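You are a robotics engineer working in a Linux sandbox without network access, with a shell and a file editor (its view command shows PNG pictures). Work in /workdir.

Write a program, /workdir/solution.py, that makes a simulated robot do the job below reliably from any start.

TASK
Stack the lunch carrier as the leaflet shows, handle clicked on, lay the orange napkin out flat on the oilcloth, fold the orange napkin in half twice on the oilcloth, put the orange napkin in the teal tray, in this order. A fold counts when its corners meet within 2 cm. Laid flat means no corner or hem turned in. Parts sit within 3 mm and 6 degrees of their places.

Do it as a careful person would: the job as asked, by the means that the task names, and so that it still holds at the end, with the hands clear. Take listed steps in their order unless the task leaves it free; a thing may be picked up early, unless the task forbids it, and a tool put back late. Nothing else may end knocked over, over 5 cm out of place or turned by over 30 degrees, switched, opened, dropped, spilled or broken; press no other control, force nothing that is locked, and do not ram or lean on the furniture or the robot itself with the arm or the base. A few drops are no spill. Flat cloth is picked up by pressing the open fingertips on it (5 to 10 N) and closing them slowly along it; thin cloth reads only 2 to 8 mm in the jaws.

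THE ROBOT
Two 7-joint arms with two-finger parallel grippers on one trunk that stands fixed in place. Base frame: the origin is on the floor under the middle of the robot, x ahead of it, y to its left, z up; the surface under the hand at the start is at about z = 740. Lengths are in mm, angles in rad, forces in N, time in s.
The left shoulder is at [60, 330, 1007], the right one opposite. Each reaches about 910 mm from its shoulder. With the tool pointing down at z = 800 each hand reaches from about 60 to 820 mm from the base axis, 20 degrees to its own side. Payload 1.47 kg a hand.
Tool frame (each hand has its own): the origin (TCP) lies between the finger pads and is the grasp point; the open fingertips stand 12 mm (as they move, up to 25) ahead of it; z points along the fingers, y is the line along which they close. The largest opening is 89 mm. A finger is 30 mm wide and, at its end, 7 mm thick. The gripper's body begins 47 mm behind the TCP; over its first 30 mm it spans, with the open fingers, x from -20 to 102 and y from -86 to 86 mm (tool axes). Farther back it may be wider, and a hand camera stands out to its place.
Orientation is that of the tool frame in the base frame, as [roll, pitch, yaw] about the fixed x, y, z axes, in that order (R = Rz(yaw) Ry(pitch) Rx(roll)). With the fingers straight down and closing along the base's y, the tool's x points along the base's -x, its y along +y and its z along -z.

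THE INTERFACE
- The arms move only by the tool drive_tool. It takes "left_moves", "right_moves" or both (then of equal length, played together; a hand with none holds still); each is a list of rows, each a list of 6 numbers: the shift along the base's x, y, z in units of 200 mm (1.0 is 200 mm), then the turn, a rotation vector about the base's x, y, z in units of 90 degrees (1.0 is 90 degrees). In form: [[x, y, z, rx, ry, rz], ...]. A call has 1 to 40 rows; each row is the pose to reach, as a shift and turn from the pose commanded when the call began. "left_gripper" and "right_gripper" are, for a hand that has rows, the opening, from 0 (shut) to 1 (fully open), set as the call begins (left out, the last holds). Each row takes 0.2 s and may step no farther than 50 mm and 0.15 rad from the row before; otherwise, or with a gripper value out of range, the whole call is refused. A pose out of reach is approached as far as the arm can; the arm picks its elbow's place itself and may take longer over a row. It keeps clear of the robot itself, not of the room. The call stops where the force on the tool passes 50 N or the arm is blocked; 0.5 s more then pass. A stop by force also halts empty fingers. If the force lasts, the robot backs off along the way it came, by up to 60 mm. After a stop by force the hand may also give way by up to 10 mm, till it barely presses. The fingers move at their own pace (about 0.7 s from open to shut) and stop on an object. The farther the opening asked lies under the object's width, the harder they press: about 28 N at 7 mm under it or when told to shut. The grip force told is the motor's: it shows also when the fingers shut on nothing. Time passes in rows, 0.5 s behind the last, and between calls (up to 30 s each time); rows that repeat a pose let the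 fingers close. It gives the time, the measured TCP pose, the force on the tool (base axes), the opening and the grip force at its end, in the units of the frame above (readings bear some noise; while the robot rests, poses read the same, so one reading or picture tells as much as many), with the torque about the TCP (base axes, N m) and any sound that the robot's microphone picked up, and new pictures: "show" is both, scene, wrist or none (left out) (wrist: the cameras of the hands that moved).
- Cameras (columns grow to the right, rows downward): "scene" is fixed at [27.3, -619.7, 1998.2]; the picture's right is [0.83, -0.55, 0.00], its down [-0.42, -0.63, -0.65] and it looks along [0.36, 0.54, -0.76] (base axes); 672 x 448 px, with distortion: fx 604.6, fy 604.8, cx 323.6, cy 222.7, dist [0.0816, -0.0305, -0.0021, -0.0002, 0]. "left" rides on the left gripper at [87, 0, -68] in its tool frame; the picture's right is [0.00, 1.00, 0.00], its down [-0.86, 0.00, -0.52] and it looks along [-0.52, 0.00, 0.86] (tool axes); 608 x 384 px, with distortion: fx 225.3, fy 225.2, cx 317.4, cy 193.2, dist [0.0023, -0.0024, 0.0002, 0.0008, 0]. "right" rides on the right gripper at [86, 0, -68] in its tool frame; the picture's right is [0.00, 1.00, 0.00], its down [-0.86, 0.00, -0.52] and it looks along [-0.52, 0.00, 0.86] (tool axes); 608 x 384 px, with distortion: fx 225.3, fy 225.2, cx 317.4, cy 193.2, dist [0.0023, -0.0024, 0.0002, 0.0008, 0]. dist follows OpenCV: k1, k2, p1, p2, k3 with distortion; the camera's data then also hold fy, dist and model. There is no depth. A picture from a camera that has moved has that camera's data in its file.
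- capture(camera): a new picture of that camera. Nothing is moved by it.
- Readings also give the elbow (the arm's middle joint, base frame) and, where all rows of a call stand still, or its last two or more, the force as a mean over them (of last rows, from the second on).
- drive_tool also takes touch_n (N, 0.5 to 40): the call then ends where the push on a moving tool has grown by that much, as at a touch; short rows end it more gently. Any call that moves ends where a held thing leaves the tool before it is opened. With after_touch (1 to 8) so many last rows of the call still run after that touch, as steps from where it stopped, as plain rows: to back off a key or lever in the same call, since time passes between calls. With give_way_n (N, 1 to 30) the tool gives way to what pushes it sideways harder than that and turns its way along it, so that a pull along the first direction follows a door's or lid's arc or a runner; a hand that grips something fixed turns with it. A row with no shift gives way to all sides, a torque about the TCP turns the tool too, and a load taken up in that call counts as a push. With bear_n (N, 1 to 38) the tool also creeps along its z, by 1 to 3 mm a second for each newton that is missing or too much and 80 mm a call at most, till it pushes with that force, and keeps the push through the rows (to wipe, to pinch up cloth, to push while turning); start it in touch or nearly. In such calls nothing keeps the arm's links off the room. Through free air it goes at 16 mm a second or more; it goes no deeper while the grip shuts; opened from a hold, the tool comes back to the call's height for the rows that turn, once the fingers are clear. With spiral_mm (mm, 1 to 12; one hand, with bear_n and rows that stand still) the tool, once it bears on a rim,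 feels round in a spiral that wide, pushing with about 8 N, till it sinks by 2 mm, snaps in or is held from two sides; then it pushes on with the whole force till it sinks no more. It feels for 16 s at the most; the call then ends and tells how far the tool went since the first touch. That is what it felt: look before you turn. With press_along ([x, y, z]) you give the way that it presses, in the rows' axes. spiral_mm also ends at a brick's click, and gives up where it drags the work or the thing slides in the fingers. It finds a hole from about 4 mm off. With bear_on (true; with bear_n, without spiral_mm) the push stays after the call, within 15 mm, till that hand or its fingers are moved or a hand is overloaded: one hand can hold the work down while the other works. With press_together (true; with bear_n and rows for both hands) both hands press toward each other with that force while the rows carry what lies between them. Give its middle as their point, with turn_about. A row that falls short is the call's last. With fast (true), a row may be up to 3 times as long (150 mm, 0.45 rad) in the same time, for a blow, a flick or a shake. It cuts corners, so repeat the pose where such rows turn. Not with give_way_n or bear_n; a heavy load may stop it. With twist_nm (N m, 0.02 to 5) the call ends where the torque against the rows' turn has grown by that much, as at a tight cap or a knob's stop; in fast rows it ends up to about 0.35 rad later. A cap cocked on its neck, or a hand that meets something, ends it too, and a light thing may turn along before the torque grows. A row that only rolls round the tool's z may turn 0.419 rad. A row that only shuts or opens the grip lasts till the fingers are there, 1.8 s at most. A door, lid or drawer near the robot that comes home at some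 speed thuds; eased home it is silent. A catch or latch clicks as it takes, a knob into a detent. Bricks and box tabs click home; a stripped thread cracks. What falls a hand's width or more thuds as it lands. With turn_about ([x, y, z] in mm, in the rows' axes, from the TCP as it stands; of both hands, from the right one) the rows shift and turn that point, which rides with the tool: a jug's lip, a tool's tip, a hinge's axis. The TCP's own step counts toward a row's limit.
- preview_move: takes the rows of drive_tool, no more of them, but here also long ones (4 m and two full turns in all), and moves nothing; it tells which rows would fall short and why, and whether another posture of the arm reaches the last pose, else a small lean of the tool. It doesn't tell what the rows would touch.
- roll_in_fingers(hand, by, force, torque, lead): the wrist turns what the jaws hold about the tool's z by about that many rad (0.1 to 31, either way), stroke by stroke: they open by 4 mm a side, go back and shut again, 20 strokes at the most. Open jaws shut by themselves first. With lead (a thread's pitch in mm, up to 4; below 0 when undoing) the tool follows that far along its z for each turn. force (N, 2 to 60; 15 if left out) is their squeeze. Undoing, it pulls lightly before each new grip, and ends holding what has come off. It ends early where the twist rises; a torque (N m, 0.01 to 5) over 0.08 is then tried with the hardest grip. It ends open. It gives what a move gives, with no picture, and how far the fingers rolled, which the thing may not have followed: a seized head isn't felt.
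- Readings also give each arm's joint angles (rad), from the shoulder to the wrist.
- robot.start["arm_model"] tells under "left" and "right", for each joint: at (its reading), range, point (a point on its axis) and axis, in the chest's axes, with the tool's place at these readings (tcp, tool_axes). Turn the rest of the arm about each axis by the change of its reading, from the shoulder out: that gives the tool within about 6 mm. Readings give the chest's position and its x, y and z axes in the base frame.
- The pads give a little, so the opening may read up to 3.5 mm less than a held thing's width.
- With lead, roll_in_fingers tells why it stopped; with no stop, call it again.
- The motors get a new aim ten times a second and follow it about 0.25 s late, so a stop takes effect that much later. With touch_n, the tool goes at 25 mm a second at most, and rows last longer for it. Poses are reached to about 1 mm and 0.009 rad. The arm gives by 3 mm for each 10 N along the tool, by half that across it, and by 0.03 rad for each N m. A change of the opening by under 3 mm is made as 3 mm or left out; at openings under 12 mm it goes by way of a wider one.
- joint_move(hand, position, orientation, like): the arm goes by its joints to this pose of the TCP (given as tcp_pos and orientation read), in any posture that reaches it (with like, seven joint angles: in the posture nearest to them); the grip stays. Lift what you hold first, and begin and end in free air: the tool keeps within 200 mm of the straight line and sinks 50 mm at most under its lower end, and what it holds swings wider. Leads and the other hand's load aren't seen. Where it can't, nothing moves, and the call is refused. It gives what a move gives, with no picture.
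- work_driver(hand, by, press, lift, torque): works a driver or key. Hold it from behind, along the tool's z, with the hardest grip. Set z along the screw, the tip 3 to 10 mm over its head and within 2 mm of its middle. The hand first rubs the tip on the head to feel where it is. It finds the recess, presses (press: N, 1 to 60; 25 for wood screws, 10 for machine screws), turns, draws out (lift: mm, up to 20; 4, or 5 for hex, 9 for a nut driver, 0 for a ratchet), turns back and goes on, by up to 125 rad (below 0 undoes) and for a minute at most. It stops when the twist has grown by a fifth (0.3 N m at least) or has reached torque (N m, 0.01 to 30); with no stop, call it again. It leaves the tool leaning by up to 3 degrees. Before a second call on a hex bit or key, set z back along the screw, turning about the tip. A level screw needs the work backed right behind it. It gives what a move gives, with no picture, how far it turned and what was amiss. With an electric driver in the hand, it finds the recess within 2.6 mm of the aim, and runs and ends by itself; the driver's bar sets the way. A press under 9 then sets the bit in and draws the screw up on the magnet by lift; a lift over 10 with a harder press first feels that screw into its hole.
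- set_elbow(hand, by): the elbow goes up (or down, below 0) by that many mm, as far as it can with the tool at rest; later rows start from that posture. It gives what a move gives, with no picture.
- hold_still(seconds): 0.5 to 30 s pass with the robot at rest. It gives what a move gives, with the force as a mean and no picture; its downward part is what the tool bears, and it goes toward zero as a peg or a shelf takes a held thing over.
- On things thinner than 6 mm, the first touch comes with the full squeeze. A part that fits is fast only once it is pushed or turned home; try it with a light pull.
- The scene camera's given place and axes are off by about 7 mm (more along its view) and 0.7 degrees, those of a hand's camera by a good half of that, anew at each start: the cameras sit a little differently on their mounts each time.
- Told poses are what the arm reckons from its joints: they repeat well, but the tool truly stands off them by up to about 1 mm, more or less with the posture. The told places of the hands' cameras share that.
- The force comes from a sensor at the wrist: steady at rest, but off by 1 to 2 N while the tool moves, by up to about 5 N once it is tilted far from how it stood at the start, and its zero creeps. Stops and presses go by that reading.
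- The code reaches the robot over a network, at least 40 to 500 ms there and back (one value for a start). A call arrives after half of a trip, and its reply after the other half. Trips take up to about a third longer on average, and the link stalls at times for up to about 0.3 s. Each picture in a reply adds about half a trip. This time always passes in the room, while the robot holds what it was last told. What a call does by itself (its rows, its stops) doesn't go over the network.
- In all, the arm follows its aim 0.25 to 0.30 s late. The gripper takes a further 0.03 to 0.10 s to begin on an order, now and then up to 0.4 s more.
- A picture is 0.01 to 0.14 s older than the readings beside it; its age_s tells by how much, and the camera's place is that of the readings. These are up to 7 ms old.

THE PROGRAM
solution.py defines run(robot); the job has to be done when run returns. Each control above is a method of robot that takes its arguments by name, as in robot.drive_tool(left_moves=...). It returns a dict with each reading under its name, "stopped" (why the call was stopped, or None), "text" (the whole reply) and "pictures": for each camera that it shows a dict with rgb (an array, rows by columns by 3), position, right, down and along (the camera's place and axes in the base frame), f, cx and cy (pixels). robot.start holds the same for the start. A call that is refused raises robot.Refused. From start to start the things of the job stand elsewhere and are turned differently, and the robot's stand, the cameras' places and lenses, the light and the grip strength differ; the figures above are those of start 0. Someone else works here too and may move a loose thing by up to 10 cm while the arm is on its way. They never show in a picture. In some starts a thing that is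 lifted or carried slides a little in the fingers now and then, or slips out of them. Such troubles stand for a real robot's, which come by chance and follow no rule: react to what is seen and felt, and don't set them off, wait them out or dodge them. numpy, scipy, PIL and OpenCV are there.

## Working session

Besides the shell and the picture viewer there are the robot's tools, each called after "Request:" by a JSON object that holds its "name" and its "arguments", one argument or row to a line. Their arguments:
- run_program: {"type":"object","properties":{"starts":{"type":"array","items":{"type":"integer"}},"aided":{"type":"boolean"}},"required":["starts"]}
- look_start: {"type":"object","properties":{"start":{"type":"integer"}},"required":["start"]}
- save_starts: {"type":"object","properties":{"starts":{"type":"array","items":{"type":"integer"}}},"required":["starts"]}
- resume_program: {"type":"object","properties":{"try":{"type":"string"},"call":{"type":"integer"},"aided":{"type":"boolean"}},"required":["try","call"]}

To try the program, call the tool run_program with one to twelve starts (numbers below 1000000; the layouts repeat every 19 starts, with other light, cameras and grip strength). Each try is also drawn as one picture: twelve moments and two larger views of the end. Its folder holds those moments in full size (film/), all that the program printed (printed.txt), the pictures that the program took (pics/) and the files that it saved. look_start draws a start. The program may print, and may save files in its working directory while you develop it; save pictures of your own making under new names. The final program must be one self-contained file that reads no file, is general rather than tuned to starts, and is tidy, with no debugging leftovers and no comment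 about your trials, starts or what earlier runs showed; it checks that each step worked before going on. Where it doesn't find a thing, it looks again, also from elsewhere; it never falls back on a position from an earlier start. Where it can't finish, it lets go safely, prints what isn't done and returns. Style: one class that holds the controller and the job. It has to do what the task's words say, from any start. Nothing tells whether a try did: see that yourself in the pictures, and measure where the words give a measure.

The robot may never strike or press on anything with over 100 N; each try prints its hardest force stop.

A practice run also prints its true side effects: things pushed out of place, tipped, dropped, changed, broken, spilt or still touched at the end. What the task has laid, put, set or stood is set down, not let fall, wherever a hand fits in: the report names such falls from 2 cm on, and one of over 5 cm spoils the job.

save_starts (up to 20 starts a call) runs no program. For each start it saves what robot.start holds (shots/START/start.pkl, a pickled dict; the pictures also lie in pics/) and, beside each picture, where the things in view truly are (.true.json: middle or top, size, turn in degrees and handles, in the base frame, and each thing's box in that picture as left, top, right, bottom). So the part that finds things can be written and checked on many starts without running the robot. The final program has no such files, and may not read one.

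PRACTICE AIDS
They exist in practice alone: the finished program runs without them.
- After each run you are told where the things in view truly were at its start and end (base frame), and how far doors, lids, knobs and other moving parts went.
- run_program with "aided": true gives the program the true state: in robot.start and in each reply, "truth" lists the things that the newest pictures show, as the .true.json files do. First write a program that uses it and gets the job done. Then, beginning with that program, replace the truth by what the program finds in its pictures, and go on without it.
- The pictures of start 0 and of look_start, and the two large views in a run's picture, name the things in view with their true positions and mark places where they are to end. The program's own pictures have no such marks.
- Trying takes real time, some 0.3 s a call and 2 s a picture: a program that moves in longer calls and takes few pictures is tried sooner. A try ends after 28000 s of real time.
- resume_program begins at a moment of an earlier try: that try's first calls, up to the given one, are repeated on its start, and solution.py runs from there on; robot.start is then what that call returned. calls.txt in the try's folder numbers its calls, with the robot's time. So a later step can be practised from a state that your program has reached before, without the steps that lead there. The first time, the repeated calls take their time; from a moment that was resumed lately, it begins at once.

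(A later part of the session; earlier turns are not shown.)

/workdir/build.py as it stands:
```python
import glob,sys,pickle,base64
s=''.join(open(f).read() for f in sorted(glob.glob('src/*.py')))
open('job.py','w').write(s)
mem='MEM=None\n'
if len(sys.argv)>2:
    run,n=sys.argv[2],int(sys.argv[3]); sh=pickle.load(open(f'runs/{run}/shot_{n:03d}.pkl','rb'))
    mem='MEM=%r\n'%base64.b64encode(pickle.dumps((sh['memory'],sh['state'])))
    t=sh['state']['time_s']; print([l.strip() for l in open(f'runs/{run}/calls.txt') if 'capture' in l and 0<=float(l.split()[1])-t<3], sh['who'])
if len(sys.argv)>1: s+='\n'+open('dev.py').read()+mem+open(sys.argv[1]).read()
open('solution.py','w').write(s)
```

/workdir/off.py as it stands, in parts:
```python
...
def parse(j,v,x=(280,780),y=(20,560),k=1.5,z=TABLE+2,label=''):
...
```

```bash
cd /workdir && cat src/80_napkin.py
```

```text
    # ---------------------------------------------------------------- finding the napkin and the tray

    def look_down(self, target, height=1075):
        """A picture from the left hand, straight above a place."""
        self.clear_for(LEFT)
        view = self.look_at(LEFT, at_height(target, TABLE) - (height - 670) / 3 * X, height, facing(180, 17), gap=0)
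        self.unwind(LEFT)
        return view

    def find_edge(self):
        """Find how far ahead the table begins: at the first sharp change of colour before the oilcloth."""
        border = self.oilcloth[0] - OILCLOTH_HALF[0] * X
        xs = border[0] - np.arange(10, 160)
        colours, seen = self.colours(self.look_down(border + 20 * Y), grid(xs, border[1] + np.arange(-150, 190, 4), TABLE))
        tints = np.stack(self.tints(colours), -1) * (1, 1, 0.5)
        steps = np.median(norm(ndimage.gaussian_filter1d(tints, 2, axis=0, order=1)) * ndimage.binary_erosion(
            seen, np.ones((13, 1)), border_value=1), 1)
        peaks = (steps == ndimage.maximum_filter(steps, 7)) & (steps > max(0.25 * steps.max(), 0.016))
        if not peaks.any():
            raise RuntimeError("the table's edge wasn't found")
        self.edge = xs[peaks][0]

    def teal_patches(self, view):
        spots, colours, seen = self.top_view(view, TABLE + TRAY_HEIGHT)
        red, blue, _ = self.tints(colours)
        return [spots[blob] for blob in self.blobs(seen & (red < -0.45) & (abs(blue) < 0.25), 1500)]

    def spot_tray(self, view):
        """Take the tray's place from a picture; returns whether all of its rim shows."""
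        for patch in self.teal_patches(view):
            middle, size, angle = cv2.minAreaRect(patch[:, :2].astype(np.float32))
            if abs(np.subtract(size, 2 * TRAY_HALF)).max() < 14:
                self.tray = vec(*middle, TABLE), turn(UP, wrap(angle, 90))
                return True
        return False

    def find_tray(self):
        places = [self.oilcloth[0] + (x, y, 0) for x, y in ((150, 300), (0, 400), (150, 100), (-50, 200))]
        if not any(self.spot_tray(self.look_down(place)) for place in ([self.tray[0]] if self.tray else []) + places):
            raise RuntimeError("the tray wasn't found")

    def in_tray(self, points, margin=0.0):
        return (abs(apply(inverse(self.tray), points)[..., :2]) < TRAY_HALF - margin).all(-1)

    def see_napkin(self):
        """Look at the whole napkin from above, and find the tray anew if it shows elsewhere."""
        places = [self.oilcloth[0] + (x, y, 0) for x, y in ((-80, 300), (-20, 20), (-100, 450), (150, 300), (-100, -200))]
        for target in ([] if self.napkin is None else [self.napkin]) + places:
            for height in (1100, 1110, 1150):
                view = self.look_down(target, height)
                cloth = self.cloth_in(view)
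                if not cloth:
                    break
                target = self.napkin = (cloth.outline.min(0) + cloth.outline.max(0)) / 2
                if cloth.whole or height == 1150:
                    if any(self.in_tray(patch, -8).mean() < 0.95 for patch in self.teal_patches(view)[:1]):
                        self.attempt(self.find_tray)
                    return cloth
        raise RuntimeError("the napkin wasn't found")

    # ---------------------------------------------------------------- spreading the napkin

    @staticmethod
    def grip(point, closing, opening=PINCH_GAP, sliding=True, lean=0.0, least=1.3):
        """A pinch at a point.

        A hand that slides along its closing direction keeps the finger on that side in place.
        With a lean, the other finger is the lower one. The shut jaws have to read a least gap.
        """
        point = at_height(point, TABLE)
        return SimpleNamespace(point=point, angle=heading(closing), opening=opening, lean=lean, least=least,
                               held=point + sliding * opening / 2 * unit(closing))

    def is_sound(self, cloth, grip):
        """Whether both fingers would come down on cloth, and not where a pinch has just failed."""
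        return (grip.point[0] > self.edge + 28 and all(norm(grip.point - miss) > 12 for miss in self.misses)
                and self.cover(cloth, grip.point + np.outer((-23, 0, 23), toward(grip.angle))).min() > 0.5)

    def hem_grip(self, hem, mark, slant):
        """A pinch so far along a hem that closes across it (slant 0), or along it (90) or against it (-90)."""
        before, point, after = np.transpose([np.interp(mark + vec(-30, 0, 30), hem.marks, row) for row in hem.points.T])
        along = unit(after - before)
        inward = np.cross(UP, along)
        grip = self.grip(point + (13 if slant else 29) * inward, turn(UP, -slant) @ inward)
        grip.mark, grip.depth = mark + (grip.held - grip.point) @ along, (grip.held - point) @ inward
        return grip

    def tip_grips(self, cloth):
        """Pinches at the points where the napkin's outline stands out, the sharpest first."""
        angles, inward = self.bends(cloth)
        tips = np.nonzero((angles == ndimage.minimum_filter(angles, 15, mode="wrap")) & (angles < 175))[0]
        options = [[self.grip(cloth.outline[k] + depth * inward[k], inward[k]) for depth in (38, 54)]
                   for k in tips[np.argsort(angles[tips])]]
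        return [grip for grips in options for grip in [grip for grip in grips if self.is_sound(cloth, grip)][:1]]

    def hem_holds(self, cloth):
        """Pairs of pinches on a hem, the most promising first.

        Sense is 1 if the napkin keeps its side up when it is laid away from the robot, and -1 if toward it.
        Outboard is how much of the hem is taken to lie beyond the right hand.
        """
        holds = []
        for hem in self.hems(cloth):
            length, sense = hem.marks[-1], 1 if abs(wrap(heading(hem.along) - 52)) < 83 else -1
            merit = 60 * hem.true + 30 * sense + min(40 + 15 * self.touches, 160) * (self.chance.random() - 0.5)
            if self.last_held is not None and norm(hem.points.mean(0) - self.last_held) < 70:
                merit -= 60
            for a, b, slant_a, slant_b in product(*2 * [(30, 45, 70, 105, 140)], *2 * [(0, 90)]):
                if length - a - b < 95 + (slant_a + slant_b) / 3:
                    continue
                grips = self.hem_grip(hem, a, slant_a), self.hem_grip(hem, length - b, -slant_b)
                corners = hem.corners * (vec(a, b) < 50)
                gain = ((length - a - b) * (0.5 + hem.true / 2) + 50 * corners.sum() - (slant_a + slant_b) / 2
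                        + 70 * (corners.min() == 1 and length > NAPKIN - 15))
                if merit + gain > 80 and all(self.is_sound(cloth, grip) for grip in grips):
                    holds.append(SimpleNamespace(merit=merit + gain, grips=dict(zip((RIGHT, LEFT), grips[::sense])),
                                                 sense=sense, outboard=np.where(corners, (a, b), 45)[::sense][0]))
                    holds[-1].kind = f"hem{sense:+d} {length:.0f}/{hem.true:.1f} c{sum(corners):.1f} {a},{b} {slant_a},{slant_b}"  # DEV
        return sorted(holds, key=lambda hold: -hold.merit)

    def beside_carrier(self, x, room, limits):
        """A place so far ahead of the oilcloth's middle and so far left of the carrier, within limits either way."""
        posts, middle = self.posts(), self.oilcloth[0]
        return middle + (x, np.clip((posts[:, 1] + posts[:, 2]).max() + room - middle[1], *limits), 0)

    def plan_hem_lay(self, hold):
        """Plan a lay by a hem that leaves the napkin as near to the oilcloth's middle as the arms allow."""
        right, left = hold.grips[RIGHT], hold.grips[LEFT]
        span, depth = abs(left.mark - right.mark) - 2, (left.depth + right.depth) / 2
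        offset = hold.sense * (NAPKIN / 2 - depth), hold.outboard + (span - NAPKIN) / 2, 0
        for x in (-20, -45, -62, -78, -110) if hold.sense > 0 else (-20, -45):
            end, drop = self.beside_carrier(x, 205, (-15, 28)) + offset, NAPKIN - depth + 20
            way = self.over_edge(end, drop) if hold.sense > 0 else self.in_a_sweep(end, -X, drop)
            plan = self.plan_lay(hold.grips, way, span)
            if plan:
                self.kind = self.kind[:5] + f'{x}' + self.kind[5:]  # DEV
                return plan
        return None

    def plan_tip_lay(self, grips):
        """Plan a lay by any two pinches, which are drawn apart while the napkin hangs."""
        span, posts = norm(grips[0].held - grips[1].held), self.obstacles()
        end = at_height((self.edge + 215, self.beside_carrier(0, 85, (-150, -90))[1] + span / 2), TABLE)
        for right, left in sorted((grips, grips[::-1]), key=lambda pair: norm(pair[0].point - SHOULDER[RIGHT])):
            plan = (abs(wrap(heading(left.point - right.point) - 70)) < 100
                    and self.plan_lay({RIGHT: right, LEFT: left}, self.over_edge(end, 280), span))
            if plan:
                plan.stretch = max(330 - span, 0)
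                stretched = [shifted(plan.landing[-1][LEFT], (30, share * plan.stretch, 0)) for share in (0.5, 1)]
                if all(self.is_clear(LEFT, pose, PINCH_GAP, posts) for pose in stretched):
                    return plan
        return None

    def spreading_plans(self, cloth):
        """Ways to open the napkin further, the most promising first; None stands for one that can't be done."""
        posts, tips = self.obstacles(), self.tip_grips(cloth)

        @lru_cache(None)
        def right_can_at(x, y, angle):
            return bool(self.pinch_options({RIGHT: self.grip((x, y), toward(angle))}, posts))

        def right_can(grip):
            return right_can_at(*grip.point[:2], grip.angle)

        def spacing(grips):
            return norm(grips[0].held - grips[1].held)

        if self.stalls < 3:
            for hold in islice((hold for hold in self.hem_holds(cloth) if right_can(hold.grips[RIGHT])), 20):
                self.kind = hold.kind  # DEV
                yield self.plan_hem_lay(hold)
            for grips in sorted(combinations(tips, 2), key=lambda grips: 60 * self.chance.random() - spacing(grips)):
                if 130 < spacing(grips) < 320 and any(map(right_can, grips)):
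                    self.kind = f"pair {spacing(grips):.0f}"  # DEV
                    yield self.plan_tip_lay(grips)
        self.stalls, self.widest = 0, 0
        depths = ndimage.distance_transform_edt(cloth.mask)
        deepest = cloth.spots[np.unravel_index(depths.argmax(), depths.shape)]
        central = [self.grip(deepest, toward(angle + 90 * self.chance.random())) for angle in (0, 90)]
        end = at_height((self.edge + 130, self.beside_carrier(0, 85, (-130, -90))[1]), TABLE)
        for grip in tips[:max(3 - len(self.misses), 0)] + central + tips:
            self.kind = "single"  # DEV
            yield self.plan_lay({LEFT: grip}, self.in_a_sweep(end, toward(-100 + 15 * self.chance.random()), 390))

    def slide(self, points, closing, by, swing=0.0):
        """Press the open fingertips on the napkin, at the first of some points that will do, and draw it along."""
        self.kind = "slide"  # DEV
        posts = self.obstacles()
        for grip in (self.grip(point, closing, SLIDE_GAP, sliding=False) for point in points):
            grip.held = grip.point + by
            for _, start in self.pinch_options({LEFT: grip}, posts):
                own = shifted(start[LEFT], -grip.point)
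                way = [chain((grip.point + share * by, turn(UP, share * swing)), own) for share in np.linspace(0, 1, 7)]
                if not all(self.is_clear(LEFT, pose, SLIDE_GAP + 6, posts) for pose in way):
                    continue
                try:
                    self.touch_down(start, SLIDE_GAP)
                    self.rub({LEFT: 0 * X}, SLIDE_GAP, SLIDE_GAP, 4)
                    level = self.pose(LEFT)[0][2]
                    self.go(LEFT, *[(at_height(position, level), rotation) for position, rotation in way[1:]],
                            step=12, rest=1, bear_n=4, press_along=[0, 0, -1])
                finally:
                    self.release([LEFT], SLIDE_GAP)
                self.napkin = self.napkin + by
                return
        raise RuntimeError("the left hand can't get at the napkin")

    def spread(self, cloth):
        """Slide a napkin that only lies in the wrong place; else hang it up and lay it down once."""
        by = self.beside_carrier(-12, 205, (0, 12)) - at_height(self.napkin, TABLE)
        astray = self.is_flat(cloth) or cloth.share > 0.78 and cloth.outline[:, 0].min() < self.edge
        self.slides = self.slides + 1 if astray and self.slides < 2 and norm(by) > 8 else 0
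        if self.slides:
            self.slide([self.napkin + ahead * unit(by) for ahead in (90, 45)], np.cross(UP, by), by)
        else:
            self.stalls = 0 if cloth.share > min(self.widest + 0.04, 0.75) else self.stalls + 1
            self.touches = self.touches + 1 if cloth.share > 0.75 else 0
            self.widest = max(self.widest, cloth.share)
            self.lay(self.spreading_plans(cloth))

    # ---------------------------------------------------------------- folding the napkin

    def fold_plans(self, right, left, insets, ends):
        """Plans to hang the napkin up by the line between two points of its edges, and to lay it down double."""
        along = unit(left - right)
        for inset, x in product(insets, ends):
            grips = {hand: self.grip(point, np.cross(UP, along), sliding=False)
                     for hand, point in ((RIGHT, right + inset * along), (LEFT, left - inset * along))}
            way = self.over_edge(self.beside_carrier(x, 215, (0, 25)), NAPKIN / 2)
            yield self.plan_lay(grips, way, norm(left - right) - 2 * inset - 1, ironing=False)

    def fold_first(self, cloth):
        """Fold the flat napkin along the middle line that runs from side to side."""
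        sheet, lines = self.sheet(cloth), []
        for axis in (0, 1):
            share = 0.5 + (sheet.margins[axis] - sheet.margins[axis + 2]) / 2 / PLAID_PITCH
            line = (1 - share) * sheet.middles.take(3, axis) + share * sheet.middles.take(4, axis)
            lines.append([line[0] + sheet.margins[3 - axis] * unit(line[0] - line[2]),
                          line[-1] + sheet.margins[1 - axis] * unit(line[-1] - line[-3])])
        right, left = sorted(max(lines, key=lambda ends: abs(ends[0] - ends[1])[1]), key=lambda end: end[1])
        self.lay(self.fold_plans(right, left, (22, 40, 60), (30, 0)))

    def fold_second(self, cloth):
        """Take both layers of the halved napkin by their right end, and lay that over on the left one."""
        corners = sorted(self.corners(cloth), key=lambda corner: corner[1])
        ends = [sorted(end, key=lambda corner: corner[0]) for end in (corners[:2], corners[2:])]

        def plan(mark, tilt):
            (start, inward), (stop, outward) = [(near + mark * unit(far - near), np.cross(UP, unit(far - near)))
                                                for near, far in ends]
            grip = self.grip(start + 13 * inward, inward, 44, least=3.2)
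            return self.plan_turnover(grip, stop - norm(grip.held - start) * outward, outward, tilt)

        self.lay(plan(mark, tilt) for tilt in (45, 30) for mark in (90, 75, 62))

    def clamp(self, fold):
        """Take the jutting fold by its faces and lift it; returns how far the hand is turned from it, or None."""
        self.travel(LEFT, (at_height(fold + 90 * X, SAFE_HEIGHT), facing(105)), gap=CLAMP_GAP)
        poses, slant = self.plan_clamp(fold)
        self.go(LEFT, *poses[:2])
        if not self.move(LEFT, *poses[2:], step=10, rest=1) and self.error(LEFT, poses[-1]) < 5:
            self.set_gap(LEFT, 0, 4)
        held = 2.8 < self.gap(LEFT) < 14
        if held:
            self.go(LEFT, shifted(poses[-1], (25, 0, 70)), (at_height(fold + 80 * X, TABLE + 225), self.leaning(slant, 20)), step=30)
        else:
            self.set_gap(LEFT, CLAMP_GAP, 3)
            self.go(LEFT, *poses[1::-1], step=20)
        return slant if held else None

    def lay_in_tray(self, slant):
        """Carry the hanging napkin to the tray, look where that stands now, and lay the napkin in it."""
        start = self.pose(LEFT)
        beside = vec(start[0][0] + 40, self.tray[0][1] - 150, SAFE_HEIGHT), start[1]
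        try:
            self.go(LEFT, beside, (at_height(self.tray[0] - 130 * X, SAFE_HEIGHT), start[1]), step=35, rest=2)
            if not self.spot_tray(self.look(LEFT)):
                self.find_tray()
            poses = self.plan_tray_lay(slant)
        except RuntimeError:
            self.napkin = at_height(beside[0], TABLE)
            self.move(LEFT, beside, *[(self.napkin + (x, 0, z), start[1]) for x, z in ((90, 160), (-30, 45))], step=25)
            self.release([LEFT], PINCH_GAP)
            raise
        self.napkin = self.tray[0]
        try:
            self.go(LEFT, *poses[:2], step=30, rest=3)
            self.move(LEFT, poses[2], step=15, touch_n=4)
        finally:
            self.set_gap(LEFT, PINCH_GAP + 4, 3)
            self.move(LEFT, *[shifted(self.pose(LEFT), pose[0] - poses[2][0]) for pose in poses[3:]], step=15)

    def put_in_tray(self, cloth):
        """Slide the folded napkin till its last fold juts out over the table's edge, and take it to the tray by that."""
        outward, length = -Y, None
        for _ in range(6):
            corners = sorted(self.corners(cloth), key=lambda corner: corner @ outward)
            back, across = (corners[0] + corners[1]) / 2, unit(corners[1] - corners[0])
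            outward = unit(outward - (outward @ across) * across)
            length = length or ((corners[2] + corners[3]) / 2 - back) @ outward
            middle, swing = back + length / 2 * outward, wrap(180 - heading(outward))
            by = vec(self.edge - OVERHANG + length / 2, CLAMP_Y, TABLE) - middle
            if abs(by[0]) > 6 or abs(by[1]) > 20 or abs(swing) > 8:
                self.slide([middle], across, by, swing)
            elif (slant := self.clamp(back + length * outward)) is not None:
                return self.lay_in_tray(slant)
            outward, cloth = -X, self.see_napkin()
            if not 0.15 < cloth.share < 0.3:
                break
        raise RuntimeError("the folded napkin couldn't be taken up")

    def progress(self, cloth):
        """How many of the napkin's steps would leave it as it looks."""
        if self.on_oilcloth(cloth.outline, -3).all():
            return 1 if self.is_flat(cloth) else 2 if self.is_folded(cloth, 1) else 3 if self.is_folded(cloth, 2) else 0
        return 4 if self.in_tray(cloth.outline, 2).all() and self.is_folded(cloth, 2) else 0

    def do_napkin(self):
        """Take the napkin through its steps, each checked by a look; after one that went wrong, spread it anew."""
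        steps = [(self.spread, "laid flat"), (self.fold_first, "folded"), (self.fold_second, "folded twice"),
                 (self.put_in_tray, "in the tray")]
        self.achieve("the table's edge wasn't found", self.find_edge, lambda: self.edge, 2)
        self.achieve("the tray wasn't found", self.find_tray, lambda: self.tray, 2)
        done = repeats = 0
        for _ in range(MOST_LAYS):
            cloth = self.attempt(self.see_napkin) or self.see_napkin()
            seen = self.progress(cloth)
            repeats = repeats + 1 if seen == done else 0
            done = seen if seen in (1, done, done + 1) and repeats < 3 else 0
            if done == len(steps):
                return
            self.attempt(lambda: steps[done][0](cloth))
        raise RuntimeError(f"the napkin isn't {steps[done][1]}")
```

```bash
cd /workdir && sed -i 's/^LIMIT=.*/LIMIT=1400/' x_full.py && python build.py x_full.py && python -c "import ast;ast.parse(open('solution.py').read())" && cp -r src bak/src_067
```

```text
(no output)
```

Request:
{"name": "run_program", "arguments": {
  "starts": [50,51,52,53,54,55,56,57,58,59,64,65],
  "aided": true
}}

```text
start 50: the program ran to its end; ended at 407 s after 228 calls; force stops 0; side effects: none; picture: runs/067_start50/film.png
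truly, at the start (base frame, mm): lunch carrier middle [551.0, 23.0, 835.0], turned 91.0 degrees; red lunch pot middle [391.0, 30.0, 767.0], turned -99.0 degrees; yellow lunch pot middle [702.0, 20.0, 767.0], turned -90.0 degrees; carrier lid middle [470.0, -132.0, 754.0], turned -90.0 degrees; lunch spoon middle [699.0, -185.0, 746.0], turned 99.0 degrees; carrier handle middle [621.0, -107.0, 749.0], turned -9.0 degrees; orange napkin middle [457.0, 603.0, 759.0], its own corners [[503.0, 614.0, 741.0], [500.0, 485.0, 741.0], [505.0, 627.0, 769.0], [373.0, 722.0, 754.0]], 21% lying open; oilcloth top [540.0, 320.0, 740.0], turned -90.0 degrees; lunch tray top [690.0, 640.0, 744.0], turned -90.0 degrees; red stave middle [568.0, -267.0, 814.0], turned -90.0 degrees; blue stave middle [614.0, -267.0, 814.0], turned -90.0 degrees; white stave middle [660.0, -267.0, 814.0], turned -90.0 degrees; blue stave middle [568.0, -345.0, 814.0], turned -90.0 degrees; white stave middle [614.0, -345.0, 814.0], turned -90.0 degrees; leaflet middle [907.0, -93.0, 873.0], turned -91.0 degrees; red stave middle [660.0, -345.0, 814.0], turned -90.0 degrees
truly, at the end (base frame, mm): lunch carrier middle [550.0, 23.0, 835.0], turned 91.0 degrees; red lunch pot middle [532.0, 23.0, 815.0], turned -89.0 degrees; yellow lunch pot middle [532.0, 24.0, 863.0], turned -88.0 degrees; carrier lid middle [532.0, 24.0, 898.0], turned 21.0 degrees; lunch spoon middle [699.0, -185.0, 746.0], turned 99.0 degrees; carrier handle middle [525.0, 22.0, 922.0], turned 84.0 degrees; orange napkin middle [457.0, 603.0, 759.0], its own corners [[503.0, 614.0, 741.0], [500.0, 485.0, 741.0], [505.0, 627.0, 769.0], [373.0, 722.0, 754.0]], 21% lying open; oilcloth top [540.0, 320.0, 740.0], turned -90.0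 degrees; lunch tray top [690.0, 640.0, 744.0], turned -90.0 degrees; white stave middle [568.0, -423.0, 814.0], turned -90.0 degrees; blue stave middle [568.0, -345.0, 814.0], turned -90.0 degrees; tension hoop middle [444.0, -333.0, 748.0], turned -60.0 degrees; drum base middle [544.0, -595.0, 840.0], turned -90.0 degrees; white stave middle [614.0, -345.0, 814.0], turned -90.0 degrees; blue stave middle [660.0, -423.0, 814.0], turned -90.0 degrees; red stave middle [568.0, -267.0, 814.0], turned -90.0 degrees
Not done: stacking the carrier and laying out, folding and putting away the napkin, as the handle isn't clicked on.

start 51: the program ran to its end; ended at 1445 s after 879 calls; force stops 0; side effects: none; picture: runs/067_start51/film.png
truly, at the start (base frame, mm): lunch carrier middle [549.0, 4.0, 835.0], turned -94.0 degrees; red lunch pot middle [385.0, -23.0, 767.0], turned -93.0 degrees; yellow lunch pot middle [701.0, -44.0, 767.0], turned -90.0 degrees; carrier lid middle [470.0, -182.0, 754.0], turned -90.0 degrees; lunch spoon middle [637.0, -213.0, 746.0], turned 90.0 degrees; carrier handle middle [658.0, -164.0, 749.0], turned -175.0 degrees; orange napkin middle [442.0, 609.0, 764.0], its own corners [[485.0, 614.0, 740.0], [445.0, 507.0, 741.0], [464.0, 603.0, 799.0], [395.0, 708.0, 743.0]], 19% lying open; oilcloth top [540.0, 270.0, 740.0], turned -90.0 degrees; lunch tray top [690.0, 590.0, 744.0], turned -90.0 degrees; teal tray middle [690.0, 590.0, 755.0], turned -90.0 degrees; red stave middle [568.0, -317.0, 814.0], turned -90.0 degrees; blue stave middle [614.0, -317.0, 814.0], turned -90.0 degrees
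truly, at the end (base frame, mm): lunch carrier middle [546.0, 2.0, 835.0], turned -90.0 degrees; red lunch pot middle [562.0, 3.0, 815.0], turned -90.0 degrees; yellow lunch pot middle [564.0, 2.0, 863.0], turned -90.0 degrees; carrier lid middle [565.0, 2.0, 898.0], turned 16.0 degrees; lunch spoon middle [483.0, 2.0, 819.0], turned -90.0 degrees; orange napkin middle [435.0, 402.0, 755.0], its own corners [[408.0, 328.0, 741.0], [535.0, 441.0, 741.0], [365.0, 439.0, 747.0], [483.0, 431.0, 741.0]], 22% lying open; oilcloth top [540.0, 270.0, 740.0], turned -90.0 degrees; lunch tray top [690.0, 590.0, 744.0], turned -90.0 degrees; white stave middle [568.0, -473.0, 814.0], turned -90.0 degrees; blue stave middle [568.0, -395.0, 814.0], turned -90.0 degrees; red stave middle [614.0, -473.0, 814.0], turned -90.0 degrees; tension hoop middle [444.0, -383.0, 748.0], turned -60.0 degrees; white stave middle [614.0, -395.0, 814.0], turned -90.0 degrees; red stave middle [568.0, -317.0, 814.0], turned -90.0 degrees; blue stave middle [660.0, -473.0, 814.0], turned -90.0 degrees; red stave middle [660.0, -395.0, 814.0], turned -90.0 degrees
carrier@245 @18 rst:10 ond:317! ond:318! ond:318! TIME @6

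start 52: the program ran to its end; ended at 255 s after 160 calls; force stops 0; side effects: none; picture: runs/067_start52/film.png
truly, at the start (base frame, mm): lunch carrier middle [544.0, 36.0, 835.0], turned -88.0 degrees; red lunch pot middle [371.0, 106.0, 767.0], turned 73.0 degrees; yellow lunch pot middle [700.0, 39.0, 767.0], turned -86.0 degrees; carrier lid middle [470.0, -132.0, 754.0], turned -90.0 degrees; lunch spoon middle [683.0, -166.0, 746.0], turned 89.0 degrees; carrier handle middle [619.0, -109.0, 749.0], turned -4.0 degrees; orange napkin middle [479.0, 633.0, 758.0], its own corners [[508.0, 616.0, 741.0], [455.0, 499.0, 741.0], [506.0, 565.0, 757.0], [466.0, 785.0, 742.0]], 24% lying open; oilcloth top [540.0, 320.0, 740.0], turned -90.0 degrees; lunch tray top [690.0, 640.0, 744.0], turned -90.0 degrees; red stave middle [568.0, -267.0, 814.0], turned -90.0 degrees; blue stave middle [614.0, -267.0, 814.0], turned -90.0 degrees; white stave middle [660.0, -267.0, 814.0], turned -90.0 degrees
truly, at the end (base frame, mm): lunch carrier middle [544.0, 36.0, 835.0], turned -88.0 degrees; red lunch pot middle [561.0, 37.0, 815.0], turned 92.0 degrees; yellow lunch pot middle [562.0, 38.0, 863.0], turned -88.0 degrees; carrier lid middle [562.0, 39.0, 898.0], turned 22.0 degrees; lunch spoon middle [683.0, -166.0, 746.0], turned 89.0 degrees; carrier handle middle [576.0, -68.0, 749.0], turned -4.0 degrees; orange napkin middle [479.0, 633.0, 758.0], its own corners [[508.0, 616.0, 741.0], [455.0, 499.0, 741.0], [506.0, 565.0, 757.0], [466.0, 785.0, 742.0]], 24% lying open; oilcloth top [540.0, 320.0, 740.0], turned -90.0 degrees; lunch tray top [690.0, 640.0, 744.0], turned -90.0 degrees; white stave middle [568.0, -423.0, 814.0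], turned -90.0 degrees; blue stave middle [568.0, -345.0, 814.0], turned -90.0 degrees; red stave middle [614.0, -423.0, 814.0], turned -90.0 degrees; tension hoop middle [444.0, -334.0, 748.0], turned -60.0 degrees; drum base middle [544.0, -595.0, 840.0], turned -90.0 degrees; white stave middle [614.0, -345.0, 814.0], turned -90.0 degrees; blue stave middle [660.0, -423.0, 814.0], turned -90.0 degrees
Not done: stacking the carrier and laying out, folding and putting away the napkin, as the handle isn't on the carrier.

start 53: the program ran to its end; ended at 686 s after 397 calls; force stops 0; side effects: none; picture: runs/067_start53/film.png
truly, at the start (base frame, mm): lunch carrier middle [548.0, -80.0, 835.0], turned -90.0 degrees; red lunch pot middle [359.0, -23.0, 767.0], turned -129.0 degrees; yellow lunch pot middle [696.0, -57.0, 767.0], turned -90.0 degrees; carrier lid middle [470.0, -232.0, 754.0], turned -90.0 degrees; lunch spoon middle [692.0, -247.0, 746.0], turned 87.0 degrees; carrier handle middle [645.0, -197.0, 755.0], turned -3.0 degrees; orange napkin middle [481.0, 498.0, 765.0], its own corners [[514.0, 491.0, 740.0], [482.0, 388.0, 741.0], [532.0, 478.0, 745.0], [383.0, 575.0, 756.0]], 18% lying open; oilcloth top [540.0, 220.0, 740.0], turned -90.0 degrees; lunch tray top [690.0, 540.0, 744.0], turned -90.0 degrees; blue stave middle [568.0, -445.0, 814.0], turned -90.0 degrees; white stave middle [568.0, -523.0, 814.0], turned -90.0 degrees; red stave middle [568.0, -367.0, 814.0], turned -90.0 degrees; white stave middle [614.0, -445.0, 814.0], turned -90.0 degrees; red stave middle [614.0, -523.0, 814.0], turned -90.0 degrees; tension hoop middle [444.0, -434.0, 748.0], turned -60.0 degrees; blue stave middle [614.0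, -367.0, 814.0], turned -90.0 degrees
truly, at the end (base frame, mm): lunch carrier middle [548.0, -80.0, 835.0], turned -90.0 degrees; red lunch pot middle [564.0, -79.0, 815.0], turned -90.0 degrees; yellow lunch pot middle [565.0, -79.0, 863.0], turned -90.0 degrees; carrier lid middle [566.0, -80.0, 898.0], turned -160.0 degrees; lunch spoon middle [484.0, -80.0, 819.0], turned -90.0 degrees; carrier handle middle [565.0, -80.0, 932.0], turned -90.0 degrees; orange napkin middle [698.0, 537.0, 749.0], its own corners [[771.0, 613.0, 748.0], [772.0, 606.0, 748.0], [763.0, 606.0, 751.0], [789.0, 600.0, 745.0]], 26% lying open; oilcloth top [540.0, 220.0, 740.0], turned -90.0 degrees; lunch tray top [690.0, 540.0, 744.0], turned -90.0 degrees; blue stave middle [568.0, -445.0, 814.0], turned -90.0 degrees; white stave middle [568.0, -523.0, 814.0], turned -90.0 degrees; tension hoop middle [444.0, -434.0, 748.0], turned -60.0 degrees; red stave middle [568.0, -367.0, 814.0], turned -90.0 degrees; white stave middle [614.0, -445.0, 814.0], turned -90.0 degrees; blue stave middle [614.0, -367.0, 814.0], turned -90.0 degrees; red stave middle [660.0, -445.0, 814.0], turned -90.0 degrees
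Done: the carrier is stacked, and the napkin lies folded in the tray.
carrier@270 !the fingers didn't close on the red pot @5 rst:7 ond:314! ond:11 ray:27

start 54: the program ran to its end; ended at 1274 s after 708 calls; force stops 0; side effects: none; picture: runs/067_start54/film.png
truly, at the start (base frame, mm): lunch carrier middle [555.0, -4.0, 835.0], turned 92.0 degrees; red lunch pot middle [381.0, -71.0, 767.0], turned -93.0 degrees; yellow lunch pot middle [702.0, -80.0, 767.0], turned -90.0 degrees; carrier lid middle [482.0, -228.0, 754.0], turned -93.0 degrees; lunch spoon middle [655.0, -247.0, 746.0], turned 93.0 degrees; carrier handle middle [681.0, -189.0, 755.0], turned -4.0 degrees; orange napkin middle [445.0, 478.0, 768.0], its own corners [[483.0, 483.0, 740.0], [475.0, 367.0, 741.0], [501.0, 477.0, 758.0], [397.0, 584.0, 754.0]], 18% lying open; oilcloth top [540.0, 220.0, 740.0], turned -90.0 degrees; lunch tray top [690.0, 540.0, 744.0], turned -90.0 degrees; teal tray middle [690.0, 540.0, 755.0], turned -90.0 degrees
truly, at the end (base frame, mm): lunch carrier middle [555.0, -3.0, 835.0], turned 93.0 degrees; red lunch pot middle [538.0, -3.0, 815.0], turned -87.0 degrees; yellow lunch pot middle [537.0, -4.0, 863.0], turned -87.0 degrees; carrier lid middle [537.0, -3.0, 898.0], turned 20.0 degrees; lunch spoon middle [619.0, 1.0, 819.0], turned 93.0 degrees; carrier handle middle [538.0, -3.0, 932.0], turned 93.0 degrees; orange napkin middle [690.0, 532.0, 749.0], its own corners [[763.0, 609.0, 748.0], [707.0, 547.0, 745.0], [765.0, 592.0, 759.0], [767.0, 601.0, 746.0]], 25% lying open; oilcloth top [540.0, 220.0, 740.0], turned -90.0 degrees; lunch tray top [690.0, 540.0, 744.0], turned -90.0 degrees; blue stave middle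 [568.0, -445.0, 814.0], turned -90.0 degrees; white stave middle [568.0, -523.0, 814.0], turned -90.0 degrees; tension hoop middle [444.0, -433.0, 748.0], turned -60.0 degrees; red stave middle [568.0, -367.0, 814.0], turned -90.0 degrees; white stave middle [614.0, -445.0, 814.0], turned -90.0 degrees; red stave middle [614.0, -523.0, 814.0], turned -90.0 degrees; blue stave middle [614.0, -367.0, 814.0], turned -90.0 degrees
Done: the carrier is stacked, and the napkin lies folded in the tray.
carrier@237 @10 rst:11 ond:314! ond:314! ond:314! @8 rst:23 ond:310! ond:32 ray:84

start 55: the program ran to its end; ended at 470 s after 234 calls; force stops 0; side effects: cantina handle is still touched; picture: runs/067_start55/film.png
truly, at the start (base frame, mm): lunch carrier middle [548.0, -30.0, 835.0], turned -90.0 degrees; red lunch pot middle [389.0, -2.0, 767.0], turned -97.0 degrees; yellow lunch pot middle [697.0, -9.0, 767.0], turned -89.0 degrees; carrier lid middle [470.0, -182.0, 754.0], turned -90.0 degrees; lunch spoon middle [637.0, -213.0, 746.0], turned 90.0 degrees; carrier handle middle [630.0, -146.0, 749.0], turned 175.0 degrees; orange napkin middle [490.0, 612.0, 763.0], its own corners [[542.0, 596.0, 745.0], [504.0, 505.0, 741.0], [467.0, 588.0, 794.0], [411.0, 747.0, 754.0]], 25% lying open; oilcloth top [540.0, 270.0, 740.0], turned -90.0 degrees; lunch tray top [690.0, 590.0, 744.0], turned -90.0 degrees; red stave middle [568.0, -317.0, 814.0], turned -90.0 degrees; blue stave middle [614.0, -317.0, 814.0], turned -90.0 degrees; white stave middle [660.0, -317.0, 814.0], turned -90.0 degrees; teal tray middle [690.0, 590.0, 755.0], turned -90.0 degrees
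truly, at the end (base frame, mm): lunch carrier middle [548.0, -30.0, 835.0], turned -90.0 degrees; red lunch pot middle [564.0, -29.0, 815.0], turned -90.0 degrees; yellow lunch pot middle [564.0, -30.0, 863.0], turned -90.0 degrees; carrier lid middle [565.0, -31.0, 898.0], turned -160.0 degrees; lunch spoon middle [637.0, -213.0, 746.0], turned 90.0 degrees; carrier handle middle [382.0, -488.0, 1001.0], turned 180.0 degrees; orange napkin middle [490.0, 612.0, 763.0], its own corners [[542.0, 596.0, 745.0], [504.0, 505.0, 741.0], [467.0, 588.0, 794.0], [411.0, 747.0, 754.0]], 25% lying open; oilcloth top [540.0, 270.0, 740.0], turned -90.0 degrees; lunch tray top [690.0, 590.0, 744.0], turned -90.0 degrees; white stave middle [568.0, -473.0, 814.0], turned -90.0 degrees; blue stave middle [568.0, -395.0, 814.0], turned -90.0 degrees; red stave middle [614.0, -473.0, 814.0], turned -90.0 degrees; tension hoop middle [444.0, -383.0, 748.0], turned -60.0 degrees; white stave middle [614.0, -395.0, 814.0], turned -90.0 degrees; red stave middle [568.0, -317.0, 814.0], turned -90.0 degrees; blue stave middle [660.0, -473.0, 814.0], turned -90.0 degrees
Not done: stacking the carrier and laying out, folding and putting away the napkin, as the handle isn't on the carrier.

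start 56: the program ran to its end; ended at 1449 s after 714 calls; force stops 0; side effects: none; picture: runs/067_start56/film.png
truly, at the start (base frame, mm): lunch carrier middle [553.0, 35.0, 835.0], turned -86.0 degrees; red lunch pot middle [384.0, 33.0, 767.0], turned 97.0 degrees; yellow lunch pot middle [702.0, 20.0, 767.0], turned -90.0 degrees; carrier lid middle [470.0, -132.0, 754.0], turned -90.0 degrees; lunch spoon middle [687.0, -188.0, 746.0], turned 90.0 degrees; carrier handle middle [677.0, -97.0, 755.0], turned 2.0 degrees; orange napkin middle [471.0, 623.0, 762.0], its own corners [[508.0, 606.0, 740.0], [462.0, 505.0, 741.0], [526.0, 584.0, 764.0], [439.0, 769.0, 769.0]], 20% lying open; oilcloth top [540.0, 320.0, 740.0], turned -90.0 degrees; lunch tray top [690.0, 640.0, 744.0], turned -90.0 degrees; white stave middle [568.0, -423.0, 814.0], turned -90.0 degrees; blue stave middle [568.0, -345.0, 814.0], turned -90.0 degrees; red stave middle [614.0, -423.0, 814.0], turned -90.0 degrees; white stave middle [614.0, -345.0, 814.0], turned -90.0 degrees; red stave middle [568.0, -267.0, 814.0], turned -90.0 degrees; blue stave middle [660.0, -423.0, 814.0], turned -90.0 degrees; tension hoop middle [444.0, -333.0, 748.0], turned -60.0 degrees
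truly, at the end (base frame, mm): lunch carrier middle [553.0, 35.0, 835.0], turned -86.0 degrees; red lunch pot middle [570.0, 37.0, 815.0], turned 94.0 degrees; yellow lunch pot middle [570.0, 37.0, 863.0], turned -85.0 degrees; carrier lid middle [571.0, 37.0, 898.0], turned 25.0 degrees; lunch spoon middle [490.0, 29.0, 819.0], turned -85.0 degrees; carrier handle middle [570.0, 36.0, 932.0], turned 95.0 degrees; orange napkin middle [514.0, 273.0, 743.0], its own corners [[643.0, 121.0, 741.0], [658.0, 414.0, 750.0], [361.0, 431.0, 741.0], [363.0, 129.0, 741.0]], 94% lying open; oilcloth top [540.0, 320.0, 740.0], turned -90.0 degrees; lunch tray top [690.0, 640.0, 744.0], turned -90.0 degrees; white stave middle [568.0, -423.0, 814.0], turned -90.0 degrees; blue stave middle [568.0, -345.0, 814.0], turned -90.0 degrees; tension hoop middle [444.0, -333.0, 748.0], turned -60.0 degrees; drum base middle [544.0, -595.0, 840.0], turned -90.0 degrees; white stave middle [614.0, -345.0, 814.0], turned -90.0 degrees; red stave middle [568.0, -267.0, 814.0], turned -90.0 degrees; red stave middle [660.0, -345.0, 814.0], turned -90.0 degrees
carrier@297 @11 rst:8 ond:317! ond:315! ond:20 ray:168 TIME @8

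start 57: the program ran to its end; ended at 1418 s after 765 calls; force stops 0; side effects: none; picture: runs/067_start57/film.png
truly, at the start (base frame, mm): lunch carrier middle [547.0, 21.0, 835.0], turned -1.0 degrees; red lunch pot middle [388.0, -11.0, 767.0], turned -90.0 degrees; yellow lunch pot middle [702.0, -30.0, 767.0], turned -90.0 degrees; carrier lid middle [474.0, -176.0, 754.0], turned -88.0 degrees; lunch spoon middle [685.0, -219.0, 746.0], turned 101.0 degrees; carrier handle middle [666.0, -143.0, 755.0], turned -5.0 degrees; orange napkin middle [507.0, 633.0, 763.0], its own corners [[549.0, 615.0, 741.0], [503.0, 523.0, 741.0], [532.0, 637.0, 816.0], [439.0, 764.0, 764.0]], 21% lying open; oilcloth top [540.0, 270.0, 740.0], turned -90.0 degrees; lunch tray top [690.0, 590.0, 744.0], turned -90.0 degrees; white stave middle [568.0, -473.0, 814.0], turned -90.0 degrees; blue stave middle [568.0, -395.0, 814.0], turned -90.0 degrees; red stave middle [614.0, -473.0, 814.0], turned -90.0 degrees; white stave middle [614.0, -395.0, 814.0], turned -90.0 degrees; red stave middle [568.0, -317.0, 814.0], turned -90.0 degrees; tension hoop middle [444.0, -384.0, 748.0], turned -60.0 degrees; blue stave middle [614.0, -317.0, 814.0], turned -90.0 degrees
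truly, at the end (base frame, mm): lunch carrier middle [547.0, 21.0, 835.0], turned -1.0 degrees; red lunch pot middle [548.0, 38.0, 815.0], turned -1.0 degrees; yellow lunch pot middle [548.0, 37.0, 863.0], turned -1.0 degrees; carrier lid middle [548.0, 38.0, 898.0], turned -74.0 degrees; lunch spoon middle [546.0, -41.0, 819.0], turned -1.0 degrees; carrier handle middle [548.0, 38.0, 932.0], turned -1.0 degrees; orange napkin middle [455.0, 286.0, 754.0], its own corners [[443.0, 366.0, 743.0], [492.0, 433.0, 748.0], [434.0, 358.0, 748.0], [413.0, 218.0, 757.0]], 28% lying open; oilcloth top [540.0, 270.0, 740.0], turned -90.0 degrees; lunch tray top [690.0, 590.0, 744.0], turned -90.0 degrees; white stave middle [568.0, -473.0, 814.0], turned -90.0 degrees; blue stave middle [568.0, -395.0, 814.0], turned -90.0 degrees; tension hoop middle [444.0, -384.0, 748.0], turned -60.0 degrees; white stave middle [614.0, -395.0, 814.0], turned -90.0 degrees; red stave middle [568.0, -317.0, 814.0], turned -90.0 degrees; blue stave middle [614.0, -317.0, 814.0], turned -90.0 degrees; red stave middle [660.0, -395.0, 814.0], turned -90.0 degrees
carrier@281 !the fingers didn't close on the lid @7 rst:7 ond:320! ond:320! ond:320! @10 rst:6 ond:318! ond:318! ond:318! TIME @5

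start 58: the program ran to its end; ended at 1427 s after 767 calls; force stops 0; side effects: none; picture: runs/067_start58/film.png
truly, at the start (base frame, mm): lunch carrier middle [545.0, 29.0, 835.0], turned -93.0 degrees; red lunch pot middle [378.0, 47.0, 767.0], turned -92.0 degrees; yellow lunch pot middle [700.0, 17.0, 767.0], turned -92.0 degrees; carrier lid middle [470.0, -132.0, 754.0], turned -90.0 degrees; lunch spoon middle [680.0, -181.0, 746.0], turned 93.0 degrees; carrier handle middle [658.0, -105.0, 755.0], turned -3.0 degrees; orange napkin middle [426.0, 572.0, 770.0], its own corners [[468.0, 579.0, 741.0], [480.0, 473.0, 741.0], [489.0, 542.0, 762.0], [381.0, 664.0, 742.0]], 16% lying open; oilcloth top [540.0, 320.0, 740.0], turned -90.0 degrees; lunch tray top [690.0, 640.0, 744.0], turned -90.0 degrees; white stave middle [568.0, -423.0, 814.0], turned -90.0 degrees; blue stave middle [568.0, -345.0, 814.0], turned -90.0 degrees; red stave middle [614.0, -423.0, 814.0], turned -90.0 degrees; white stave middle [614.0, -345.0, 814.0], turned -90.0 degrees; red stave middle [568.0, -267.0, 814.0], turned -90.0 degrees; blue stave middle [660.0, -423.0, 814.0], turned -90.0 degrees; tension hoop middle [444.0, -334.0, 748.0], turned -60.0 degrees
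truly, at the end (base frame, mm): lunch carrier middle [545.0, 29.0, 835.0], turned -92.0 degrees; red lunch pot middle [562.0, 29.0, 815.0], turned -92.0 degrees; yellow lunch pot middle [561.0, 30.0, 863.0], turned -92.0 degrees; carrier lid middle [562.0, 30.0, 898.0], turned 13.0 degrees; lunch spoon middle [481.0, 31.0, 819.0], turned -91.0 degrees; carrier handle middle [562.0, 29.0, 932.0], turned 88.0 degrees; orange napkin middle [518.0, 331.0, 742.0], its own corners [[437.0, 179.0, 759.0], [459.0, 491.0, 742.0], [458.0, 493.0, 741.0], [438.0, 183.0, 750.0]], 50% lying open; oilcloth top [540.0, 320.0, 740.0], turned -90.0 degrees; lunch tray top [690.0, 640.0, 744.0], turned -90.0 degrees; white stave middle [568.0, -423.0, 814.0], turned -90.0 degrees; blue stave middle [568.0, -345.0, 814.0], turned -90.0 degrees; tension hoop middle [444.0, -334.0, 748.0], turned -60.0 degrees; drum base middle [544.0, -595.0, 840.0], turned -90.0 degrees; white stave middle [614.0, -345.0, 814.0], turned -90.0 degrees; red stave middle [568.0, -267.0, 814.0], turned -90.0 degrees; red stave middle [660.0, -345.0, 814.0], turned -90.0 degrees
carrier@269 @7 rst:12 ond:318! ond:41 ray:45! @10 rst:9 ond:310! ond:311! ond:305! @1 rst:10 TIME @0

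start 59: the program ran to its end; ended at 1418 s after 811 calls; force stops 0; side effects: none; picture: runs/067_start59/film.png
truly, at the start (base frame, mm): lunch carrier middle [544.0, 35.0, 835.0], turned -94.0 degrees; red lunch pot middle [380.0, 101.0, 767.0], turned -84.0 degrees; yellow lunch pot middle [699.0, 38.0, 767.0], turned -87.0 degrees; carrier lid middle [480.0, -123.0, 754.0], turned -91.0 degrees; lunch spoon middle [637.0, -163.0, 746.0], turned 90.0 degrees; carrier handle middle [698.0, -118.0, 755.0], turned 1.0 degrees; orange napkin middle [401.0, 645.0, 765.0], its own corners [[435.0, 631.0, 740.0], [373.0, 534.0, 741.0], [441.0, 580.0, 765.0], [362.0, 763.0, 744.0]], 18% lying open; oilcloth top [540.0, 320.0, 740.0], turned -90.0 degrees; lunch tray top [690.0, 640.0, 744.0], turned -90.0 degrees; white stave middle [568.0, -423.0, 814.0], turned -90.0 degrees; blue stave middle [568.0, -345.0, 814.0], turned -90.0 degrees; red stave middle [614.0, -423.0, 814.0], turned -90.0 degrees; white stave middle [614.0, -345.0, 814.0], turned -90.0 degrees; red stave middle [568.0, -267.0, 814.0], turned -90.0 degrees; tension hoop middle [444.0, -333.0, 748.0], turned -60.0 degrees; blue stave middle [660.0, -423.0, 814.0], turned -90.0 degrees
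truly, at the end (base frame, mm): lunch carrier middle [545.0, 35.0, 835.0], turned -92.0 degrees; red lunch pot middle [561.0, 36.0, 815.0], turned -92.0 degrees; yellow lunch pot middle [562.0, 36.0, 863.0], turned -92.0 degrees; carrier lid middle [562.0, 37.0, 898.0], turned 18.0 degrees; lunch spoon middle [482.0, 38.0, 819.0], turned -92.0 degrees; carrier handle middle [562.0, 35.0, 932.0], turned 88.0 degrees; orange napkin middle [511.0, 328.0, 741.0], its own corners [[357.0, 487.0, 741.0], [668.0, 483.0, 742.0], [665.0, 167.0, 741.0], [358.0, 183.0, 751.0]], 98% lying open; oilcloth top [540.0, 320.0, 740.0], turned -90.0 degrees; lunch tray top [690.0, 640.0, 744.0], turned -90.0 degrees; white stave middle [568.0, -423.0, 814.0], turned -90.0 degrees; blue stave middle [568.0, -345.0, 814.0], turned -90.0 degrees; red stave middle [614.0, -423.0, 814.0], turned -90.0 degrees; tension hoop middle [444.0, -333.0, 748.0], turned -60.0 degrees; drum base middle [544.0, -595.0, 840.0], turned -90.0 degrees; red stave middle [568.0, -267.0, 814.0], turned -90.0 degrees; blue stave middle [614.0, -267.0, 814.0], turned -90.0 degrees
carrier@286 !the handle doesn't go down onto the carrier @5 rst:8 ond:20 ray:34 @8 rst:10 ond:317! ond:316! ond:101 ray:101! TIME @5

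start 64: the program ran to its end; ended at 1403 s after 815 calls; force stops 0; side effects: none; picture: runs/067_start64/film.png
truly, at the start (base frame, mm): lunch carrier middle [548.0, -80.0, 835.0], turned -90.0 degrees; red lunch pot middle [391.0, -10.0, 767.0], turned 99.0 degrees; yellow lunch pot middle [702.0, -80.0, 767.0], turned -90.0 degrees; carrier lid middle [469.0, -231.0, 754.0], turned -90.0 degrees; lunch spoon middle [637.0, -263.0, 746.0], turned 90.0 degrees; carrier handle middle [668.0, -197.0, 755.0], turned -8.0 degrees; orange napkin middle [466.0, 505.0, 767.0], its own corners [[504.0, 518.0, 740.0], [508.0, 401.0, 741.0], [527.0, 498.0, 767.0], [362.0, 567.0, 742.0]], 19% lying open; oilcloth top [540.0, 220.0, 740.0], turned -90.0 degrees; lunch tray top [690.0, 540.0, 744.0], turned -90.0 degrees; blue stave middle [568.0, -445.0, 814.0], turned -90.0 degrees; white stave middle [568.0, -523.0, 814.0], turned -90.0 degrees; red stave middle [568.0, -367.0, 814.0], turned -90.0 degrees; tension hoop middle [444.0, -434.0, 748.0], turned -60.0 degrees; white stave middle [614.0, -445.0, 814.0], turned -90.0 degrees; red stave middle [614.0, -523.0, 814.0], turned -90.0 degrees; blue stave middle [614.0, -367.0, 814.0], turned -90.0 degrees
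truly, at the end (base frame, mm): lunch carrier middle [547.0, -79.0, 835.0], turned -90.0 degrees; red lunch pot middle [563.0, -79.0, 815.0], turned 90.0 degrees; yellow lunch pot middle [564.0, -78.0, 863.0], turned -90.0 degrees; carrier lid middle [565.0, -79.0, 898.0], turned -160.0 degrees; lunch spoon middle [484.0, -80.0, 819.0], turned -89.0 degrees; carrier handle middle [564.0, -79.0, 932.0], turned -90.0 degrees; orange napkin middle [536.0, 226.0, 742.0], its own corners [[476.0, 385.0, 741.0], [457.0, 78.0, 747.0], [466.0, 70.0, 745.0], [470.0, 380.0, 747.0]], 50% lying open; oilcloth top [540.0, 220.0, 740.0], turned -90.0 degrees; lunch tray top [690.0, 540.0, 744.0], turned -90.0 degrees; blue stave middle [568.0, -445.0, 814.0], turned -90.0 degrees; white stave middle [568.0, -523.0, 814.0], turned -90.0 degrees; red stave middle [568.0, -367.0, 814.0], turned -90.0 degrees; tension hoop middle [444.0, -434.0, 748.0], turned -60.0 degrees; red stave middle [660.0, -445.0, 814.0], turned -90.0 degrees; blue stave middle [660.0, -523.0, 814.0], turned -90.0 degrees; white stave middle [660.0, -367.0, 814.0], turned -90.0 degrees
carrier@240 @11 rst:18 ond:314! ond:315! ond:196 @10 rst:10 ond:315! TIME @0

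start 65: the program ran to its end; ended at 660 s after 360 calls; force stops 0; side effects: none; picture: runs/067_start65/film.png
truly, at the start (base frame, mm): lunch carrier middle [598.0, -80.0, 835.0], turned -90.0 degrees; red lunch pot middle [438.0, -41.0, 767.0], turned -100.0 degrees; yellow lunch pot middle [746.0, -82.0, 767.0], turned -87.0 degrees; carrier lid middle [520.0, -232.0, 754.0], turned -90.0 degrees; lunch spoon middle [756.0, -267.0, 746.0], turned 91.0 degrees; carrier handle middle [741.0, -201.0, 755.0], turned 4.0 degrees; orange napkin middle [519.0, 525.0, 762.0], its own corners [[570.0, 533.0, 740.0], [561.0, 433.0, 741.0], [574.0, 520.0, 788.0], [448.0, 609.0, 754.0]], 18% lying open; oilcloth top [590.0, 220.0, 740.0], turned -90.0 degrees; lunch tray top [740.0, 540.0, 744.0], turned -90.0 degrees; white stave middle [618.0, -523.0, 814.0], turned -90.0 degrees; blue stave middle [618.0, -445.0, 814.0], turned -90.0 degrees; tension hoop middle [494.0, -433.0, 748.0], turned -60.0 degrees; red stave middle [618.0, -367.0, 814.0], turned -90.0 degrees; red stave middle [664.0, -523.0, 814.0], turned -90.0 degrees; white stave middle [664.0, -445.0, 814.0], turned -90.0 degrees; blue stave middle [664.0, -367.0, 814.0], turned -90.0 degrees
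truly, at the end (base frame, mm): lunch carrier middle [598.0, -79.0, 835.0], turned -91.0 degrees; red lunch pot middle [615.0, -80.0, 815.0], turned -92.0 degrees; yellow lunch pot middle [615.0, -79.0, 863.0], turned -92.0 degrees; carrier lid middle [615.0, -79.0, 898.0], turned -162.0 degrees; lunch spoon middle [536.0, -78.0, 819.0], turned -91.0 degrees; carrier handle middle [615.0, -79.0, 932.0], turned 89.0 degrees; orange napkin middle [744.0, 535.0, 747.0], its own corners [[823.0, 605.0, 747.0], [822.0, 602.0, 745.0], [816.0, 611.0, 752.0], [822.0, 609.0, 749.0]], 26% lying open; oilcloth top [590.0, 220.0, 740.0], turned -90.0 degrees; lunch tray top [740.0, 540.0, 744.0], turned -90.0 degrees; tension hoop middle [494.0, -433.0, 748.0], turned -60.0 degrees; blue stave middle [618.0, -445.0, 814.0], turned -90.0 degrees; red stave middle [618.0, -367.0, 814.0], turned -90.0 degrees; white stave middle [664.0, -445.0, 814.0], turned -90.0 degrees; blue stave middle [664.0, -367.0, 814.0], turned -90.0 degrees; red stave middle [710.0, -445.0, 814.0], turned -90.0 degrees; stave board middle [665.0, -445.0, 750.0], turned -90.0 degrees
Done: the carrier is stacked, and the napkin lies folded in the tray.
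carrier@257 @5 rst:4 ond:8 ray:13
```

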